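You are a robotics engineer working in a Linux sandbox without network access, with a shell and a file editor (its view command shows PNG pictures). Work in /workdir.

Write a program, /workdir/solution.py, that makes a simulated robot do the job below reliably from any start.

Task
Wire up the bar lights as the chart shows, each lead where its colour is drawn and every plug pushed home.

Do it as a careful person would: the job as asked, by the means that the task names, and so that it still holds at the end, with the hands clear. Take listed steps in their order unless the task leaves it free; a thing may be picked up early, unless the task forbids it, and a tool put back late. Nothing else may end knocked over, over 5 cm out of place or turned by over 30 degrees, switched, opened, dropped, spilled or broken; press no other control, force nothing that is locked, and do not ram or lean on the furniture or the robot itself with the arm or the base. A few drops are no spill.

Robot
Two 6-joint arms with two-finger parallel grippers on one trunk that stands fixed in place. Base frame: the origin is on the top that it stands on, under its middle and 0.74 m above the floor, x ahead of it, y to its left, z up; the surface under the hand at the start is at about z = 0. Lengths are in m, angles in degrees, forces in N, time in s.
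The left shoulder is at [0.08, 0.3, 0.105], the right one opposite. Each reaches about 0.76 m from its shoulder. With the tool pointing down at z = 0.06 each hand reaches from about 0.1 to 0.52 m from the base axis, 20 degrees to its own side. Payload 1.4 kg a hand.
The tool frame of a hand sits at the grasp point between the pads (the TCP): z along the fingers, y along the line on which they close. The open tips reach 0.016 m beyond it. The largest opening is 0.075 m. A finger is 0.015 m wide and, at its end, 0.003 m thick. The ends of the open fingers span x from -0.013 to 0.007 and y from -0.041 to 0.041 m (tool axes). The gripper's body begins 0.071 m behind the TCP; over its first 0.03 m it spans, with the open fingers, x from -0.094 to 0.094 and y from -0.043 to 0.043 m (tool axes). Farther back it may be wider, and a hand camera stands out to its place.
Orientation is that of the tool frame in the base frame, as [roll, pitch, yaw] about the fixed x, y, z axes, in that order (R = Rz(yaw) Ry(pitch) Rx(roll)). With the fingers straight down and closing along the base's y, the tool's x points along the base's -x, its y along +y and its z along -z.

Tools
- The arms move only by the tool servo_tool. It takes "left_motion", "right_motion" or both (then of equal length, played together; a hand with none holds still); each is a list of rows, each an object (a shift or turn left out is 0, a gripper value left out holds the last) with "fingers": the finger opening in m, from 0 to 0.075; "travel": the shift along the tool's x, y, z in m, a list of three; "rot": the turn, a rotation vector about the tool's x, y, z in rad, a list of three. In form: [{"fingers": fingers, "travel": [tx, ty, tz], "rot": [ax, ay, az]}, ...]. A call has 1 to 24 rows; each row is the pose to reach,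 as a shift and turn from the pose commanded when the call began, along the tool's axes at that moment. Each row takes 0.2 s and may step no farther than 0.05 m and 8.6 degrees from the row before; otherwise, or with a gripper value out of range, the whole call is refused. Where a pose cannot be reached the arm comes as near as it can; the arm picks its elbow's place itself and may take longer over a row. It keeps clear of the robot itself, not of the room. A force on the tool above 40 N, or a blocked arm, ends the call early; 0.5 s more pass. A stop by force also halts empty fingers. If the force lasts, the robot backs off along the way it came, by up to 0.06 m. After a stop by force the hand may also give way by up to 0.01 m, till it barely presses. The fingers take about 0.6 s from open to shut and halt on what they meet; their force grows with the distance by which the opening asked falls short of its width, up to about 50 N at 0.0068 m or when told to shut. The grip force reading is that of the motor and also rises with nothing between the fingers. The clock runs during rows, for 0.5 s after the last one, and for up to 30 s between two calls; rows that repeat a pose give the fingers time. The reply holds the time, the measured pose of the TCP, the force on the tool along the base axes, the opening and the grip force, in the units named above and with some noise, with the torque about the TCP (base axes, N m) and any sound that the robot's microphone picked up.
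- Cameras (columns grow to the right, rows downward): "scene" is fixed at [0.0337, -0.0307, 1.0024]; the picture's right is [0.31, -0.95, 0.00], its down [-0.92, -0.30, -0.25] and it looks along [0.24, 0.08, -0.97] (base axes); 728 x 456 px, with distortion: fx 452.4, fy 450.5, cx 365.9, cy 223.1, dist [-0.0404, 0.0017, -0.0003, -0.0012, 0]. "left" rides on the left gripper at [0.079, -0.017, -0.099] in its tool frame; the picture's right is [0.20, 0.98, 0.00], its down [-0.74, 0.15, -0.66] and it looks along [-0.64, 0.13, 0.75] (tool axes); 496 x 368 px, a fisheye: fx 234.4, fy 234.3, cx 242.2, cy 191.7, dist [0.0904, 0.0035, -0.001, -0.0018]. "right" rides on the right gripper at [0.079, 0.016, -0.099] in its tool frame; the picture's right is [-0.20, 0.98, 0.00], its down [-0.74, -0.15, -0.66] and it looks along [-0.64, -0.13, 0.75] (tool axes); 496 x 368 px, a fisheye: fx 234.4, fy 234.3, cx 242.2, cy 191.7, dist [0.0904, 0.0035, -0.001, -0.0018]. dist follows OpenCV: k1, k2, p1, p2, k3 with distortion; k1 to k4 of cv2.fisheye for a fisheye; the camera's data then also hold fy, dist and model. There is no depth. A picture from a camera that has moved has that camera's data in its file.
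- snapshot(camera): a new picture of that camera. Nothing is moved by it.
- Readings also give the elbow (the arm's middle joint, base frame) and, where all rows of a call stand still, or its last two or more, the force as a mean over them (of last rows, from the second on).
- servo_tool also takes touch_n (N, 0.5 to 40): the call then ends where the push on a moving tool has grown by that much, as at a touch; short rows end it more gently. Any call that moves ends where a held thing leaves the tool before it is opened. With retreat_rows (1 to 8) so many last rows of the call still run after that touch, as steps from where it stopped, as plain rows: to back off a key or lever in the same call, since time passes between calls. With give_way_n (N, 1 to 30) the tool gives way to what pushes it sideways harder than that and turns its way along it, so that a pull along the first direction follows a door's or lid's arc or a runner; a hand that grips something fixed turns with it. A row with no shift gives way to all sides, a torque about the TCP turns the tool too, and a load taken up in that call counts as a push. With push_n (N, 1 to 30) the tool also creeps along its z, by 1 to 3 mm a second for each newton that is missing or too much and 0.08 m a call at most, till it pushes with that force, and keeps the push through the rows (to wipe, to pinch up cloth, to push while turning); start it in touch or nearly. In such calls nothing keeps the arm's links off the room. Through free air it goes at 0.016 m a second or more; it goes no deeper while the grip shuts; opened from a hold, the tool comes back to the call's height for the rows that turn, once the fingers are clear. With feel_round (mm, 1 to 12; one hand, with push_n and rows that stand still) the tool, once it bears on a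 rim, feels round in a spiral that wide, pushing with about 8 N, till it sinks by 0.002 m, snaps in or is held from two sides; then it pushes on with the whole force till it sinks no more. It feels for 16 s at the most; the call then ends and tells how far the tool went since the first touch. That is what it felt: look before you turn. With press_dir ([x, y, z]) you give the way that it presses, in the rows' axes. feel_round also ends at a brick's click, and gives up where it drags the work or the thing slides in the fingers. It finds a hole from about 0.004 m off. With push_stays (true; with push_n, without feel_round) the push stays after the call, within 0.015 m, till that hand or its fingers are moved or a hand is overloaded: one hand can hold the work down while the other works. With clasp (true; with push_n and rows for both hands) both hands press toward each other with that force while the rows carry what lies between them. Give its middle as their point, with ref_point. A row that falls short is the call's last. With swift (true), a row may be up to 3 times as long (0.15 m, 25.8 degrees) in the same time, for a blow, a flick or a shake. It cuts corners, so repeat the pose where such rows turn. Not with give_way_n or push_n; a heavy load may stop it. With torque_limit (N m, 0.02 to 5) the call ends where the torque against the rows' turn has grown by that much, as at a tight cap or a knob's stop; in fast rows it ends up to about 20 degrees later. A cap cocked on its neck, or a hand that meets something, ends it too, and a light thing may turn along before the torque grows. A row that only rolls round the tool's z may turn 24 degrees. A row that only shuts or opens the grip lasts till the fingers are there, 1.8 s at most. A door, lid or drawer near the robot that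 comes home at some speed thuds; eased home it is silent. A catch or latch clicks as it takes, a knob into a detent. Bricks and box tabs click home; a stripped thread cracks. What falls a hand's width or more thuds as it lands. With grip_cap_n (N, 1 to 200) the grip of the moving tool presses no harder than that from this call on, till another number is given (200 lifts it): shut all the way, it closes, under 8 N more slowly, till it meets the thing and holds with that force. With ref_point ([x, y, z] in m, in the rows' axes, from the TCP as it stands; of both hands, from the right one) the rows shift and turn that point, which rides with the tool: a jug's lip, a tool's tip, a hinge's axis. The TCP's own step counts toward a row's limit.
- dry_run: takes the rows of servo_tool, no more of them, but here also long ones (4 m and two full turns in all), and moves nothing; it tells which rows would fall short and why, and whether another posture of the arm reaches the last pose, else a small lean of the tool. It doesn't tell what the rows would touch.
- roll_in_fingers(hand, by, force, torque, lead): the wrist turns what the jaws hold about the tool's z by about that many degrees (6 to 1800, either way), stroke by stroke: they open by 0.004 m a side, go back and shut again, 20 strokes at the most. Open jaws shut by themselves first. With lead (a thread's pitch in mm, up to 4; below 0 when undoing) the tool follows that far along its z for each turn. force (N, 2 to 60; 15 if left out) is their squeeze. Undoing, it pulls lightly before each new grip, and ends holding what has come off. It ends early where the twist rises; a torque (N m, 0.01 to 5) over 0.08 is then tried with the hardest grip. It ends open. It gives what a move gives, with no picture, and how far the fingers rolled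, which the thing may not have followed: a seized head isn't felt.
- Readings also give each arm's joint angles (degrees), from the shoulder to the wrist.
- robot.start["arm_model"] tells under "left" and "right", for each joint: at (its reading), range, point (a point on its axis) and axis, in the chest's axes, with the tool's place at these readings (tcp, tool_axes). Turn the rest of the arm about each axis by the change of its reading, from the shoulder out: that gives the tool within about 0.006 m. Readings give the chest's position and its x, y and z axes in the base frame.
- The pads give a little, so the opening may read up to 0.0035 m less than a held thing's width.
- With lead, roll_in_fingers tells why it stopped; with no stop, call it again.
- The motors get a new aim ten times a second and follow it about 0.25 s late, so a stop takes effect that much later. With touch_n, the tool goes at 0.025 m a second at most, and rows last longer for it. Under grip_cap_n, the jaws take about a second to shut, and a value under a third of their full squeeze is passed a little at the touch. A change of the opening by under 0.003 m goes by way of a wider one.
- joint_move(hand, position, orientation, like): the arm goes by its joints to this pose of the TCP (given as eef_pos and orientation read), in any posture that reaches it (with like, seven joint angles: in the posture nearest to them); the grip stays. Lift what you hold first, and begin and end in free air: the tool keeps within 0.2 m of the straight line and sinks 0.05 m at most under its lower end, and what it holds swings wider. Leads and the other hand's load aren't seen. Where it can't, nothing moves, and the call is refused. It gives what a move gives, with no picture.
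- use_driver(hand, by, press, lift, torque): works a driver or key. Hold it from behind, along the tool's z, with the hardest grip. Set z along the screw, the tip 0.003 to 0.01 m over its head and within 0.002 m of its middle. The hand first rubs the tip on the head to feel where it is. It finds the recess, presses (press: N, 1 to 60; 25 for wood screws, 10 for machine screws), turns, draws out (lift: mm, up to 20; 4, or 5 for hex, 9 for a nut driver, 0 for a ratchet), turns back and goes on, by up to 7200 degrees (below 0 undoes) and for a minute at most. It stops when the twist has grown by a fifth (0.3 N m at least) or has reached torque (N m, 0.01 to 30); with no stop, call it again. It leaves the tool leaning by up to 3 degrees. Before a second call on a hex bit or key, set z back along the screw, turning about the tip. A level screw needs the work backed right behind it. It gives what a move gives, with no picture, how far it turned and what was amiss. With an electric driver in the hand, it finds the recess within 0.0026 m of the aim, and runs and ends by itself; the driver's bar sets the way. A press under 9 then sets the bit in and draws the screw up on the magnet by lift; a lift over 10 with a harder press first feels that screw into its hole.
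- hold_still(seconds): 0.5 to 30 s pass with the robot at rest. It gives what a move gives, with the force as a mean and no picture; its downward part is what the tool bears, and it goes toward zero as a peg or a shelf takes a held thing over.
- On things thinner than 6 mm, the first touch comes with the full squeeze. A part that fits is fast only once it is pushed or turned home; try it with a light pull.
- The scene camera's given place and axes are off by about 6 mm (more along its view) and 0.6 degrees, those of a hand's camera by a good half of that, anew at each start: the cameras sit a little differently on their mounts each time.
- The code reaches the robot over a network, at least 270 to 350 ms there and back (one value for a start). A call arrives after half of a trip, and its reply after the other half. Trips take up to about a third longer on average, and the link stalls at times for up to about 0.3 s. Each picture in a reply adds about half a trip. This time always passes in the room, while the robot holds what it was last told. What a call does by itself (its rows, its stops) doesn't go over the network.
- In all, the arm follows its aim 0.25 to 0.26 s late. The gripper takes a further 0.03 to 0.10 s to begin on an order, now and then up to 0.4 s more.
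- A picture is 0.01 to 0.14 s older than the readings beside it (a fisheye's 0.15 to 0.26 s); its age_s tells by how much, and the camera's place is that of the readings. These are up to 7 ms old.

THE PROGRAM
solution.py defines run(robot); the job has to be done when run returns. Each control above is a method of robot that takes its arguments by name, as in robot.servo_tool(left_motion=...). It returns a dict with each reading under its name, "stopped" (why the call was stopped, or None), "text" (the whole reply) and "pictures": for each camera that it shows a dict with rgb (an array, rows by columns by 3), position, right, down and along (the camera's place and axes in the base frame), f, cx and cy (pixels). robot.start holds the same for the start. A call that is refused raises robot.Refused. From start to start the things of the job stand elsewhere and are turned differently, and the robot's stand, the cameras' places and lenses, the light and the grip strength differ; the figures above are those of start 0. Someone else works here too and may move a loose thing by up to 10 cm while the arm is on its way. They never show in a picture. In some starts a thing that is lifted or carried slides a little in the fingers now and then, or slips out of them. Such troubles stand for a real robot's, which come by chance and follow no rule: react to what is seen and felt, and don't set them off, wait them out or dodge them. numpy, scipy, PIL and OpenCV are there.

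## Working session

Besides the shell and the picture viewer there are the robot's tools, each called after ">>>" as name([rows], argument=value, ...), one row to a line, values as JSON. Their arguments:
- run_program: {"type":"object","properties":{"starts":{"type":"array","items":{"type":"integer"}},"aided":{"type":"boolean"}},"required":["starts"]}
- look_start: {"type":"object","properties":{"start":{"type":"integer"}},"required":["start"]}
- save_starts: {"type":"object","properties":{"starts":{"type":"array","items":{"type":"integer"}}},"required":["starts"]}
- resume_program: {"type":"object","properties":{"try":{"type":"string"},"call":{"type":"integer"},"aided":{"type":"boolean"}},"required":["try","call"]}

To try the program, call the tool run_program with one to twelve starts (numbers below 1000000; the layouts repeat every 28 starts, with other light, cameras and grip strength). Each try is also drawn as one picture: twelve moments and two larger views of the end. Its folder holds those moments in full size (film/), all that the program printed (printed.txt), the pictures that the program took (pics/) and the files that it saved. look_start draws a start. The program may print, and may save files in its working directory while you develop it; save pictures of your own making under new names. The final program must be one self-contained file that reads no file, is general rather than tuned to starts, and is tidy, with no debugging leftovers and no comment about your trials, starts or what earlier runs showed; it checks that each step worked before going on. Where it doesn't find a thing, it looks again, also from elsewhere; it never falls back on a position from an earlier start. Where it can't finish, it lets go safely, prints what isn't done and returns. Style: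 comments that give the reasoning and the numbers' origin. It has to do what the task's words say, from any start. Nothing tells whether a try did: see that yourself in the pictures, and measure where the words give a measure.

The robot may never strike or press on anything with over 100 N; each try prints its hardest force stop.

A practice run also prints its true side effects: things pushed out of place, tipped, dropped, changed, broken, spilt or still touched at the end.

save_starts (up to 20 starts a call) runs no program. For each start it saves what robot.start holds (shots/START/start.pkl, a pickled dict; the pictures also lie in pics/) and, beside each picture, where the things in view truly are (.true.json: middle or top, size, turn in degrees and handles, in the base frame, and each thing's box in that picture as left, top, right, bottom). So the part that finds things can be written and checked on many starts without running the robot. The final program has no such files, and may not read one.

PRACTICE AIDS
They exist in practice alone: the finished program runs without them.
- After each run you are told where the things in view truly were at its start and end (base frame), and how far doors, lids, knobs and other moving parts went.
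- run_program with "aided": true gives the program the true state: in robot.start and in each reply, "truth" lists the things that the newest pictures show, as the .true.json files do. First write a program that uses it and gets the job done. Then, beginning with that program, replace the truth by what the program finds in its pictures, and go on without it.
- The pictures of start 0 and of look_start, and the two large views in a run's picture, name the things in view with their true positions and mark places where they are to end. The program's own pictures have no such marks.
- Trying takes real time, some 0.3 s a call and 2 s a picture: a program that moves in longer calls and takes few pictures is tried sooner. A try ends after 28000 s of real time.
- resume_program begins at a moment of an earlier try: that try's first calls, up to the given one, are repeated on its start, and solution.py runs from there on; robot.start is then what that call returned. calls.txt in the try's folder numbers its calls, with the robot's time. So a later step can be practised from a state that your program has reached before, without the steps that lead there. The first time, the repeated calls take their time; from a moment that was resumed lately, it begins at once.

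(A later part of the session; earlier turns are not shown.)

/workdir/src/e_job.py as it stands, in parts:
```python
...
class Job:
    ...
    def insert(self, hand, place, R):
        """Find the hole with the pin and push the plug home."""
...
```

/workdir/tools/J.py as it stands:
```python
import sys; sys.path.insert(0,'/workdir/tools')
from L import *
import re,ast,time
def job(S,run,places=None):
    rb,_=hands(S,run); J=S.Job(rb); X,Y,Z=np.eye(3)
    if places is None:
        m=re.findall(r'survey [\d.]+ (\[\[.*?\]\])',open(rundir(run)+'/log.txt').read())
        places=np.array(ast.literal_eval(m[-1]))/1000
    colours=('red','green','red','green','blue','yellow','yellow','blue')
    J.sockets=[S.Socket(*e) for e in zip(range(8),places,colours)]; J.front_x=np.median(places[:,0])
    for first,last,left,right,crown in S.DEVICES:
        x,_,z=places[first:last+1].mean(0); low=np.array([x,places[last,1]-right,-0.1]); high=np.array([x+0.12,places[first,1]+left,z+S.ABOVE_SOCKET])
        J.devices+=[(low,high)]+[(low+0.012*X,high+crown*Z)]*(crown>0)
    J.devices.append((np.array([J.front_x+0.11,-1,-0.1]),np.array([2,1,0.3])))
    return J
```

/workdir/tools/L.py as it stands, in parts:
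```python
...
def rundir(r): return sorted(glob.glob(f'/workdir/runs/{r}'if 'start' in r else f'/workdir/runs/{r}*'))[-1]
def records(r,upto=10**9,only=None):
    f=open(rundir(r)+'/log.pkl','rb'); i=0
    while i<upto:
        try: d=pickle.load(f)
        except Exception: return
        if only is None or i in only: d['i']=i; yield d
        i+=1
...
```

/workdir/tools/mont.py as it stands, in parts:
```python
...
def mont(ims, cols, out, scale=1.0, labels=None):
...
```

View /workdir/v/a.png

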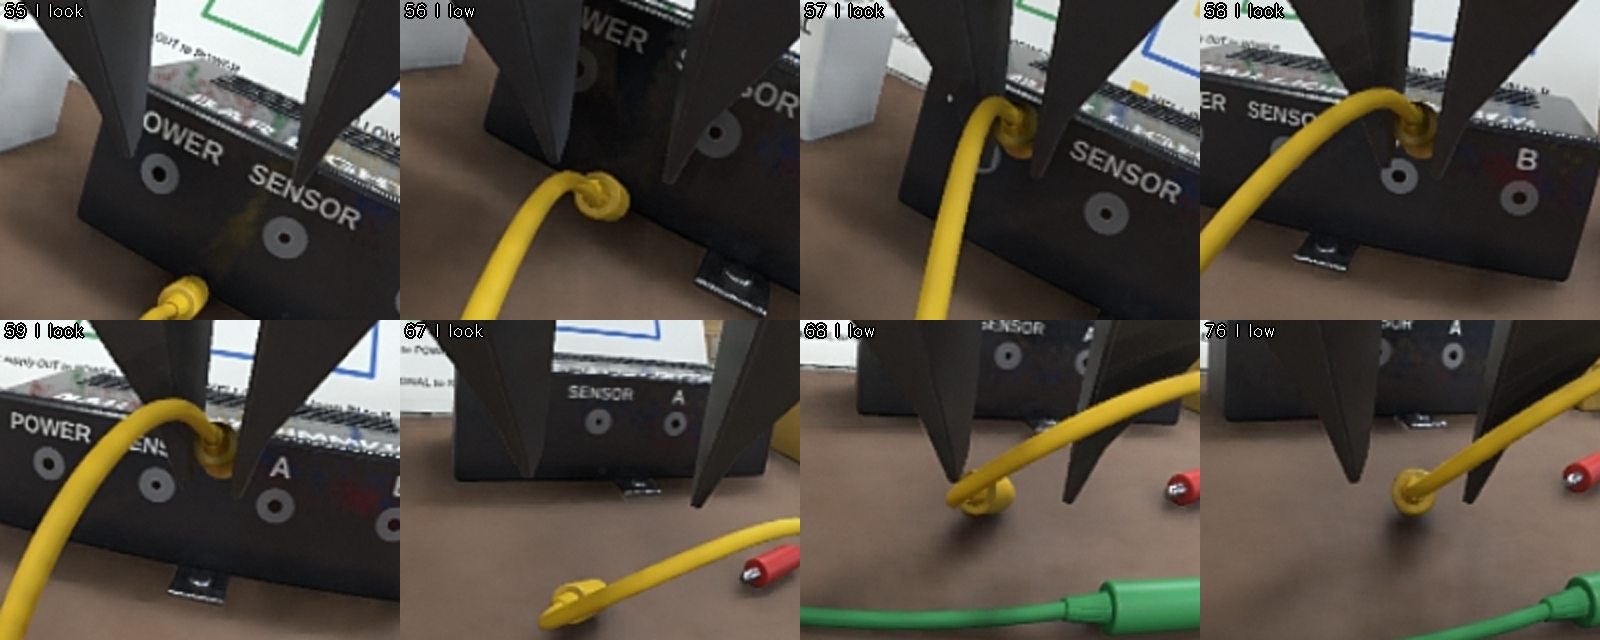

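```bash
cd /workdir; cat > tools/snag2.py <<'EOF'
import sys,re; sys.path.insert(0,'/workdir/tools')
from J import *
out=[]
for run in sys.argv[1:]:
    want={}
    for l in open(rundir(run)+'/log.txt'):
        if '[view' in l: last=int(l.split()[1])
        if l.startswith('   snag'):
            n=list(map(int,l.split()[1:]))
            if max(n)>=19: want[last]=n
    for d in records(run,only=set(want)):
        im=cv2.imdecode(d['png'],1)[...,::-1]
        out.append((max(want[d['i']]),f"{run[9:]}:{d['i']} {want[d['i']]}",cv2.resize(im[100:220,175:305][::-1,::-1],None,fx=2,fy=2)))
out.sort(key=lambda o:-o[0]); out=out[:18]
mont([o[2] for o in out],6,'/workdir/v/a.png',1,[o[1] for o in out])
EOF
python3 tools/snag2.py 016_start{0,1,4,9,11,19}
```

```text
(no output)
```

View /workdir/v/a.png

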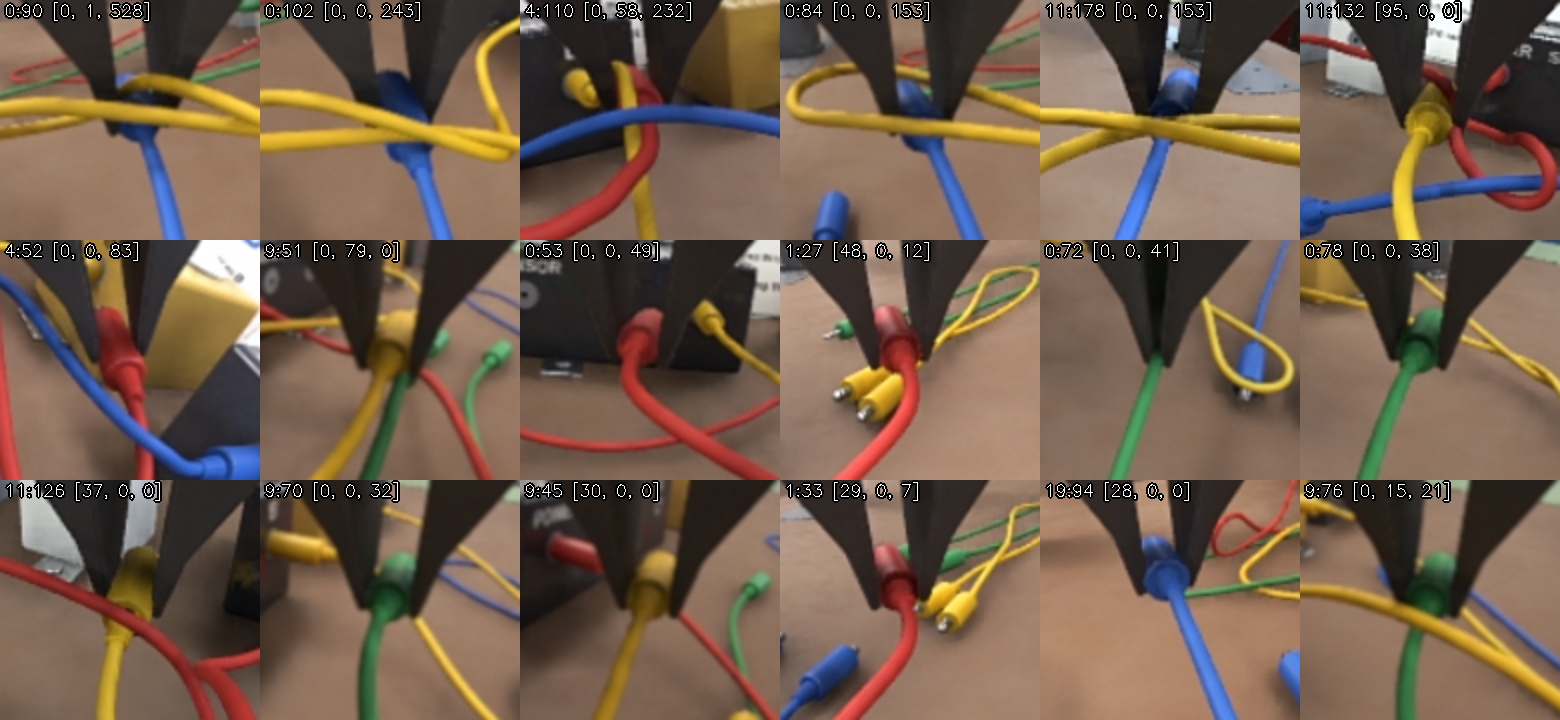

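```bash
cd /workdir; ls; wc -l src/*; cat tools/mk.sh; cat src/0_const.py src/a_geom.py src/b_hand.py
```

```text
__pycache__
old
pics
runs
shots
solution.py
src
start0
tools
v
   27 src/0_const.py
  155 src/a_geom.py
  244 src/b_hand.py
  132 src/c_calib.py
   28 src/d2_chart.py
  349 src/d_vision.py
  742 src/e_job.py
   15 src/t_res.py
   36 src/z_dev.py
 1728 total
#!/bin/bash
cd /workdir; F="src/a_geom.py src/0_const.py src/b_hand.py src/c_calib.py src/d_vision.py src/d2_chart.py src/e_job.py"
if [ "$1" = final ]; then cat $F | grep -v '#DEV$' > solution.py; else cat $F src/z_dev.py $1 > solution.py; fi
python3 -m py_compile solution.py && (python3 -m pyflakes solution.py 2>/dev/null | grep -v "redefinition" | head)

# ------------------------------------------------------------------ sizes

# The gripper in tool axes: the robot's data sheet, filled in from its own cameras' pictures.
# FINGER is the finger on the +y side, shut; FINGERTIP is the tips' corner on the camera's side.
FINGER = np.array([[0.007, 0, 0.016], [-0.008, 0, 0.016], [0.007, 0.003, 0.016], [-0.008, 0.003, 0.016],
                   [0.003, 0, -0.069], [0.003, 0.026, -0.052], [0.003, 0.02, -0.069],
                   [-0.063, 0, -0.042], [-0.063, 0, -0.069]])
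FINGERTIP = np.array([0.0062, 0.0, 0.016])
PALM = np.array([[x, y, z] for x in (0.002, -0.09) for y in (-0.048, 0.048) for z in (-0.069, -0.25)])
CAMERA_SIZE = 0.04

# The leads and devices, as measured in the hand cameras' pictures.
COLOURS = ('red', 'green', 'blue', 'yellow')
BODY_LENGTH, BODY_RADIUS = 0.028, 0.0065
PIN_LENGTH = {'red': 0.010, 'green': 0.014, 'blue': 0.010, 'yellow': 0.010}    # green is a jack
ABOVE_SOCKET = 0.031                     # from the sockets up to the devices' tops
# For each device: its first and last socket, how far its box reaches to the left and right of
# them, and how far its dome or bulb stands above its top.
DEVICES = ((0, 0, 0.12, 0.042, 0.0), (1, 1, 0.03, 0.03, 0.02), (2, 5, 0.031, 0.031, 0.0),
           (6, 6, 0.042, 0.042, 0.02), (7, 7, 0.042, 0.12, 0.02))

# A finger's far edge slants by 43 degrees. It stays about 7 mm off the device when the hand leans
# by LEAN and the pads' middle is at GRIP_AT from the middle of the plug's body.
LEAN, GRIP_AT = 35.0, -0.005
CABLE_AT = -0.036                        # on the cable, behind the plug's boot
PAD_AHEAD = 0.005                        # from the fingertips' corner to the pads' middle
import collections
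import contextlib
import itertools
import re

import cv2
import numpy as np
from scipy import ndimage
from scipy.spatial.transform import Rotation

# ------------------------------------------------------------------ geometry

X, Y, Z = np.eye(3)
FINGERS_DOWN = np.diag([-1.0, 1.0, -1.0])


def unit(v):
    return v / np.linalg.norm(v, axis=-1, keepdims=True)


def distance(a, b):
    return np.linalg.norm(a - b, axis=-1)


def turn(vector):
    """Rotation matrix of a rotation vector."""
    return cv2.Rodrigues(np.asarray(vector, float))[0]


def turn_of(matrix):
    return Rotation.from_matrix(matrix).as_rotvec()


def angle_between(first, second):
    """Degrees between two rotation matrices."""
    return np.degrees(np.linalg.norm(turn_of(first.T @ second)))


def nearest_rotation(matrix):
    u, _, v = np.linalg.svd(matrix)
    return u @ v


def wrap(degrees):
    return (degrees + 180.0) % 360.0 - 180.0


def heading_of(v):
    return float(np.degrees(np.arctan2(v[1], v[0])))


def along_heading(degrees):
    return np.array([np.cos(np.radians(degrees)), np.sin(np.radians(degrees)), 0.0])


def attitude(heading=0.0, lean=0.0, roll=0.0):
    """Tool axes for a level plug that points along `heading`: the fingertips lead the wrist by
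    `lean` along the plug, and the hand is rolled about the plug (tips to its left for roll > 0)."""
    h, l, r = np.radians([heading, lean, roll])
    return turn(h * Z) @ turn(r * X) @ turn(-l * Y) @ FINGERS_DOWN


def skin(corners, spacing):
    """Points about `spacing` apart on the lines between a solid's corners."""
    points = np.concatenate([np.linspace(a, b, int(np.linalg.norm(a - b) / spacing) + 2)
                             for i, a in enumerate(corners) for b in corners[:i]])
    return points[np.unique(np.round(points / spacing), axis=0, return_index=True)[1]]


def clearance(points, boxes):
    """How near points come to upright boxes, each given as (low corner, high corner); below 0 inside."""
    return min(np.maximum(low - points, points - high).max(-1).min() for low, high in boxes)


class View:
    """One picture, with the camera's lens model and its best known pose."""

    def __init__(self, picture):
        self.rgb = picture['rgb']
        self.focal = np.array([picture['f'], picture.get('fy', picture['f'])])
        self.centre = np.array([picture['cx'], picture['cy']])
        self.dist = np.asarray(picture['dist'], float)
        self.fisheye = picture['model'] == 'fisheye'
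        self.p = np.asarray(picture['position'], float)
        self.R = nearest_rotation(np.array([picture[k] for k in ('right', 'down', 'along')]).T)

    def pixels(self, points):
        x, y, z = np.moveaxis((np.asarray(points) - self.p) @ self.R, -1, 0)
        k = self.dist
        if self.fisheye:
            r = np.hypot(x, y) + 1e-12
            t = np.minimum(np.arctan2(r, z), 1.5)
            gain = t * (1 + t**2 * (k[0] + t**2 * (k[1] + t**2 * (k[2] + t**2 * k[3])))) / r
            u, v = gain * x, gain * y
        else:
            a, b = x / np.maximum(z, 1e-3), y / np.maximum(z, 1e-3)
            r2 = np.minimum(a * a + b * b, 4.0)
            gain = 1 + r2 * (k[0] + r2 * (k[1] + r2 * k[4]))
            u = a * gain + 2 * k[2] * a * b + k[3] * (r2 + 2 * a * a)
            v = b * gain + 2 * k[3] * a * b + k[2] * (r2 + 2 * b * b)
        return np.stack([u, v], -1) * self.focal + self.centre

    def bearings(self, pixels):
        """Unit directions of pixels in the camera's own axes."""
        flat = ((np.asarray(pixels, float) - self.centre) / self.focal).reshape(-1, 1, 2)
        undistort = cv2.fisheye.undistortPoints if self.fisheye else cv2.undistortPoints
        flat = undistort(flat, np.eye(3), self.dist).reshape(-1, 2)
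        return unit(np.c_[flat, np.ones(len(flat))])

    def on_plane(self, pixels, axis, value):
        """Where the pixels' rays meet the plane on which coordinate `axis` equals `value`."""
        rays = self.bearings(pixels) @ self.R.T
        return self.p + rays * ((value - self.p[axis]) / rays[:, axis])[:, None]

    def sample(self, image, points):
        """The image's values at a 2-D array of points in space; 0 outside the picture."""
        at = self.pixels(points).astype(np.float32)
        return cv2.remap(image, at[..., 0], at[..., 1], cv2.INTER_LINEAR)


class Chain:
    """Forward and inverse kinematics of one arm, from robot.start['arm_model']."""

    JOINTS = [0, 1, 3, 4, 5, 6]          # the model's third entry is no joint on these arms

    def __init__(self, model, chest):
        self.rest = np.radians(model['at'])[self.JOINTS]
        self.low, self.high = np.radians(model['range'])[self.JOINTS].T
        self.points = np.array(model['point'])[self.JOINTS] + chest
        self.axes = unit(np.array(model['axis'])[self.JOINTS])
        self.tcp = np.array(model['tcp']) + chest
        self.tool = nearest_rotation(np.array(model['tool_axes']).T)

    def forward(self, q):
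        """TCP, tool axes, and every joint's axis and point."""
        R, t = np.eye(3), np.zeros(3)
        axes, points = np.empty((6, 3)), np.empty((6, 3))
        for i in range(6):
            axes[i], points[i] = R @ self.axes[i], R @ self.points[i] + t
            R = R @ turn(self.axes[i] * (q[i] - self.rest[i]))
            t = points[i] - R @ self.points[i]
        return R @ self.tcp + t, R @ self.tool, axes, points

    def inverse(self, p, R, q):
        """Joint angles near q for a pose, and what they miss it by (m, with 1 rad as 0.2 m)."""
        for _ in range(30):
            at, axes_at, axes, points = self.forward(q)
            miss = np.r_[p - at, 0.2 * cv2.Rodrigues(R @ axes_at.T)[0].ravel()]
            if np.linalg.norm(miss) < 5e-5:
                break
            J = np.vstack([np.cross(axes, at - points).T, 0.2 * axes.T])
            step = J.T @ np.linalg.solve(J @ J.T + 1e-4 * np.eye(6), miss)
            q = np.clip(q + step * min(1.0, 0.4 / np.abs(step).max()), self.low, self.high)
        return q, float(np.linalg.norm(miss))


# ------------------------------------------------------------------ the hands

# What is calibrated for each arm, with the spread expected of it: six joint offsets (the readings
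# are said to be 2 to 6 degrees off), the camera's shift and turn on its mount (about 3 mm, more
# along its view, and 0.3 degrees), how far three joints sag (rad for each m of lever), and the
# TCP's error in the start posture ("some millimetres").
ERROR_SPREAD = np.array([0.04] * 6 + [0.004] * 3 + [0.006] * 3 + [0.02] * 3 + [0.006] * 3)

# The joints' springs in N m a radian, from the torques that the readings give for a joint's lag.
STIFFNESS = np.array([80.0, 80.0, 80.0, 10.0, 10.0, 10.0])


class Hand:
    """One arm. Poses are true poses in the base frame unless they are named `read`."""

    def __init__(self, robot, name):
        self.robot, self.name = robot, name
        self.side = 1 if name == 'left' else -1
        self.chain = Chain(robot.start['arm_model'][name], np.array(robot.start['chest position']))
        self.errors = np.zeros(len(ERROR_SPREAD))
        self.snapped = False             # whether a plug was heard to go home since this was last cleared
        self.popped = False              # the same for a plug that was pulled out
        self.take(robot.start)
        # How the errors would move the TCP in the start posture; that part is taken out again.
        self.at_start = self.joint_effect(self.q, self.read_p)[:3]
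        first = View(robot.start['pictures'][name])
        self.mount_p = self.read_R.T @ (first.p - self.read_p)
        self.mount_R = self.read_R.T @ first.R
        self.lens = first
        self.aim_p, self.aim_R, self.aim_gap = self.read_p, self.read_R, 0.075
        self.aim_known = False           # the soft arm rests a little off its commanded pose
        self.first_q = self.q
        self.finger_points = skin(FINGER, 0.005)
        camera = self.mount_p + CAMERA_SIZE * (np.indices((2, 2, 2)).reshape(3, -1).T - 0.5)
        self.body_points = np.vstack([skin(np.maximum(PALM, -0.13), 0.012), skin(camera, 0.012)])
        self.held = None                 # the plug in the fingers, in tool axes
        self.held_gap = 0.0              # the opening at which it was gripped

    def take(self, reply):
        """Keep this arm's readings from a reply."""
        def value(key):
            return reply[f'{self.name}_{key}']
        self.reply = reply
        self.snapped |= 'snap' in str(reply.get('heard'))
        self.popped |= 'pop' in str(reply.get('heard'))
        self.read_p = np.array(value('eef_pos'))
        self.read_R = Rotation.from_euler('xyz', value('orientation'), degrees=True).as_matrix()
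        self.q = np.radians(value('joint angles'))[Chain.JOINTS]
        self.gap = value('finger_gap')
        self.force = np.array(value('force'))

    @property
    def holding(self):
        return self.held is not None and self.gap > 0.6 * self.held_gap

    def swing(self, places, heading):
        """How far a heading is turned from the arm's bearing to these places."""
        way = places - self.chain.points[0]
        return wrap(heading - np.degrees(np.arctan2(way[..., 1], way[..., 0])))

    def levers(self, q):
        """Levers of the hand's weight about shoulder, elbow and wrist."""
        _, _, axes, points = self.chain.forward(q)
        return np.cross(points[5] - points[1:4], -Z) @ axes[1]

    def offsets(self, q):
        return self.errors[:6] + np.r_[0, self.errors[12:15] * self.levers(q), 0, 0]

    def joint_effect(self, q, point):
        """How the joint offsets and sags shift and turn something that rides with the tool."""
        _, _, axes, points = self.chain.forward(q + self.offsets(q))
        joints = np.vstack([np.cross(axes, point - points).T, axes.T])
        return np.hstack([joints, np.zeros((6, 6)), joints[:, 1:4] * self.levers(q), np.zeros((6, 3))])

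    def correction(self, q):
        """The rigid motion (R, t) that takes a read pose at these joint angles to the true one."""
        read_p, read_R, _, _ = self.chain.forward(q)
        p, R, _, _ = self.chain.forward(q + self.offsets(q))
        R = R @ read_R.T
        return R, p - R @ read_p + self.errors[15:] - self.at_start @ self.errors

    @property
    def pose(self):
        R, t = self.correction(self.q)
        return R @ self.read_p + t, R @ self.read_R

    def place(self, view):
        """Give a view its calibrated pose. Returns how that pose (shift, turn) depends on the errors."""
        R, t = self.correction(view.q)
        view.tool_R = R @ view.read_R @ self.mount_R.T
        nominal = R @ view.read_p + t
        view.tool_p = nominal - view.tool_R @ self.mount_p
        view.p = nominal + view.tool_R @ self.errors[6:9]
        view.R = view.tool_R @ turn(self.errors[9:12]) @ self.mount_R
        effect = self.joint_effect(view.q, view.p)
        effect[:3] -= self.at_start
        effect[:, 6:12] = np.kron(np.eye(2), view.tool_R)
        effect[:3, 15:] = np.eye(3)
        return effect

    def look(self):
        view = View(self.robot.snapshot(camera=self.name)['pictures'][self.name])
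        return self.adopt(view)

    def adopt(self, view):
        view.hand, view.q, view.gap, view.held = self, self.q, self.gap, self.held
        view.read_p, view.read_R = view.p, view.R
        self.place(view)
        return view

    def mounted_lens(self):
        """This hand's camera with its calibrated pose in the tool's axes."""
        self.lens.p = self.mount_p + self.errors[6:9]
        self.lens.R = turn(self.errors[9:12]) @ self.mount_R
        return self.lens

    def open_view(self, gap, margin=10):
        """The part of this hand's pictures that its own gripper and the lens's rim leave free."""
        lens = self.mounted_lens()
        blocked = np.zeros(lens.rgb.shape[:2], np.uint8)
        solids = [FINGER * [1, s, 1] + [0, s * gap / 2, 0] for s in (1, -1)] + [PALM]
        for solid in solids:
            edges = (solid[:, None, None] + (solid[None, :, None] - solid[:, None, None])
                     * np.linspace(0, 1, 6)[:, None]).reshape(-1, 3)
            cv2.fillConvexPoly(blocked, cv2.convexHull(lens.pixels(edges).round().astype(np.int32)), 1)
        rows, columns = np.indices(blocked.shape)
        blocked[np.hypot(columns - lens.centre[0], rows - lens.centre[1]) > 270] = 1
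        return ndimage.distance_transform_edt(blocked == 0) > margin

    def points(self, gap, with_plug=True):
        """Points on the gripper, its camera and a plug that it holds, in tool axes."""
        parts = [(self.finger_points + gap / 2 * Y) * [1, side, 1] for side in (1, -1)]
        if self.held and with_plug:
            parts.append(self.held.centre + np.outer([0, 0.012, 0.024], self.held.axis))
        return np.vstack(parts + [self.body_points])

    def to_read(self, p, R, q):
        """The read pose at which the tool truly is at (p, R), its joint angles, and the miss."""
        for _ in range(2):
            turn_by, shift = self.correction(q)
            read_p, read_R = turn_by.T @ (p - shift), turn_by.T @ R
            q, miss = self.chain.inverse(read_p, read_R, q)
            if miss > 0.03:
                break
        return read_p, read_R, q, miss

    def reach(self, p, R, spare=3.0, bend=25.0):
        """Joint angles for a true pose, `spare` degrees inside their limits and with the elbow
        still bent by `bend` degrees; or None."""
        if np.linalg.norm(p - self.chain.points[1]) > 0.76:
            return None
        guess, upright = self.first_q.copy(), [0, 5]
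        turns = heading_of(p - self.chain.points[0]), self.swing(p, heading_of(np.cross(R[:, 1], Z)))
        guess[upright] = np.radians(turns) * self.chain.axes[upright, 2]
        _, _, q, miss = self.to_read(p, R, np.clip(guess, self.chain.low, self.chain.high))
        room = np.degrees(np.minimum(q - self.chain.low, self.chain.high - q))
        return q if miss < 0.001 and room.min() > spare and np.degrees(q[2]) > bend else None

    def send(self, rows, **options):
        """Play rows of (read position, read axes, opening) and keep track of the commanded pose.
        Returns whether they ran to their end."""
        for first in range(0, len(rows), 24):
            part = rows[first:first + 24]
            motion = [{'travel': (self.aim_R.T @ (p - self.aim_p)).tolist(),
                       'rot': turn_of(self.aim_R.T @ R).tolist(), 'fingers': float(gap)} for p, R, gap in part]
            reply = self.robot.servo_tool(**{f'{self.name}_motion': motion}, **options)
            self.take(reply)
            jlog(self, part, reply) #DEV
            self.aim_p, self.aim_R, self.aim_gap = part[-1]
            if reply['stopped'] or any('out of reach' in key for key in reply):
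                self.aim_p, self.aim_R, self.aim_known = self.read_p, self.read_R, False
                return False
        return True

    def reset_aim(self):
        """Rows count from the commanded pose, which no reading gives. So at the start and after a
        stop, the arm is commanded outright to where it stands."""
        pose = self.read_p, self.read_R
        with contextlib.suppress(self.robot.Refused):
            self.take(self.robot.joint_move(
                hand=self.name, position=self.reply[f'{self.name}_eef_pos'],
                orientation=self.reply[f'{self.name}_orientation'], like=self.reply[f'{self.name}_joint angles']))
            self.aim_p, self.aim_R, self.aim_known = *pose, True

    def glide(self, aims, step, gap=None, **options):
        """Go through read poses in straight lines, `step` metres and at most 8 degrees a row."""
        gap = self.aim_gap if gap is None else gap
        rows, last_p, last_R = [], self.aim_p, self.aim_R
        for p, R in aims:
            swing = turn_of(last_R.T @ R)
            count = int(max(np.linalg.norm(p - last_p) / step, np.degrees(np.linalg.norm(swing)) / 8)) + 1
            rows += [(last_p + (p - last_p) * k / count, last_R @ turn(swing * k / count), gap)
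                     for k in range(1, count + 1)]
            last_p, last_R = p, R
        return self.send(rows, **options)

    def move(self, *poses, step=0.02, gap=None, **options):
        """Go through true poses in straight lines."""
        return self.glide([self.to_read(p, R, self.q)[:2] for p, R in poses], step, gap, **options)

    def press(self, stages, point, step=0.02, gap=None):
        """Go through stages of (true position, axes, force), pressing with that force at `point`.
        Led there by position alone, the soft wrist would tip by about a degree for each newton and
        cock a plug in its socket; so each joint is aimed as far beyond its place as its spring needs."""
        aims = []
        for p, R, force in stages:
            q = self.to_read(p, R, self.q)[2]
            _, _, axes, pivots = self.chain.forward(q)
            q = q + np.cross(axes, point - pivots) @ force / STIFFNESS
            aims.append(self.chain.forward(np.clip(q, self.chain.low, self.chain.high))[:2])
        return self.glide(aims, step, gap)

    def travel(self, p, R, boxes, gap=None):
        """Go to a true pose in free air by the joints, arching over `boxes` where needed."""
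        if not self.aim_known:
            self.reset_aim()
        gap = self.aim_gap if gap is None else gap
        goal = self.reach(p, R, 0.0, 0.0)
        if goal is None:
            goal = self.to_read(p, R, self.q)[2]
        points, share = self.points(max(gap, self.gap)), np.linspace(0, 1, 25)[:, None]
        options = []
        for arch in np.radians([0, 4, 8, 13, 20]):               # made by raising the shoulder
            path = self.q + (goal - self.q) * share - arch * np.sin(np.pi * share) ** 0.7 * np.eye(6)[1]
            room = []
            for q in path:
                (at, axes), (turn_by, shift) = self.chain.forward(q)[:2], self.correction(q)
                room.append(clearance((at + points @ axes.T) @ turn_by.T + shift, boxes))
            options.append((min(room), path))
            if min(room) >= min(0.015, room[0] - 0.002, room[-1] - 0.002):
                break
        # Rows as long as allowed; a little over half of that with a lead trailing behind.
        step, aims = 0.028 if self.held else 0.045, [(self.aim_p, self.aim_R)]
        path = max(options, key=lambda option: option[0])[1]
        fine = [self.chain.forward(a + (b - a) * k)[:2] for a, b in zip(path, path[1:])
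                for k in np.arange(1, 6) / 5]
        for pose, ahead in zip(fine, fine[1:]):
            if distance(ahead[0], aims[-1][0]) > step or angle_between(aims[-1][1], ahead[1]) > 8:
                aims.append(pose)
        return self.glide(aims[1:] + fine[-1:], step, gap)

    def fingers(self, gap, **options):
        return self.send([(self.aim_p, self.aim_R, gap)], **options)
```

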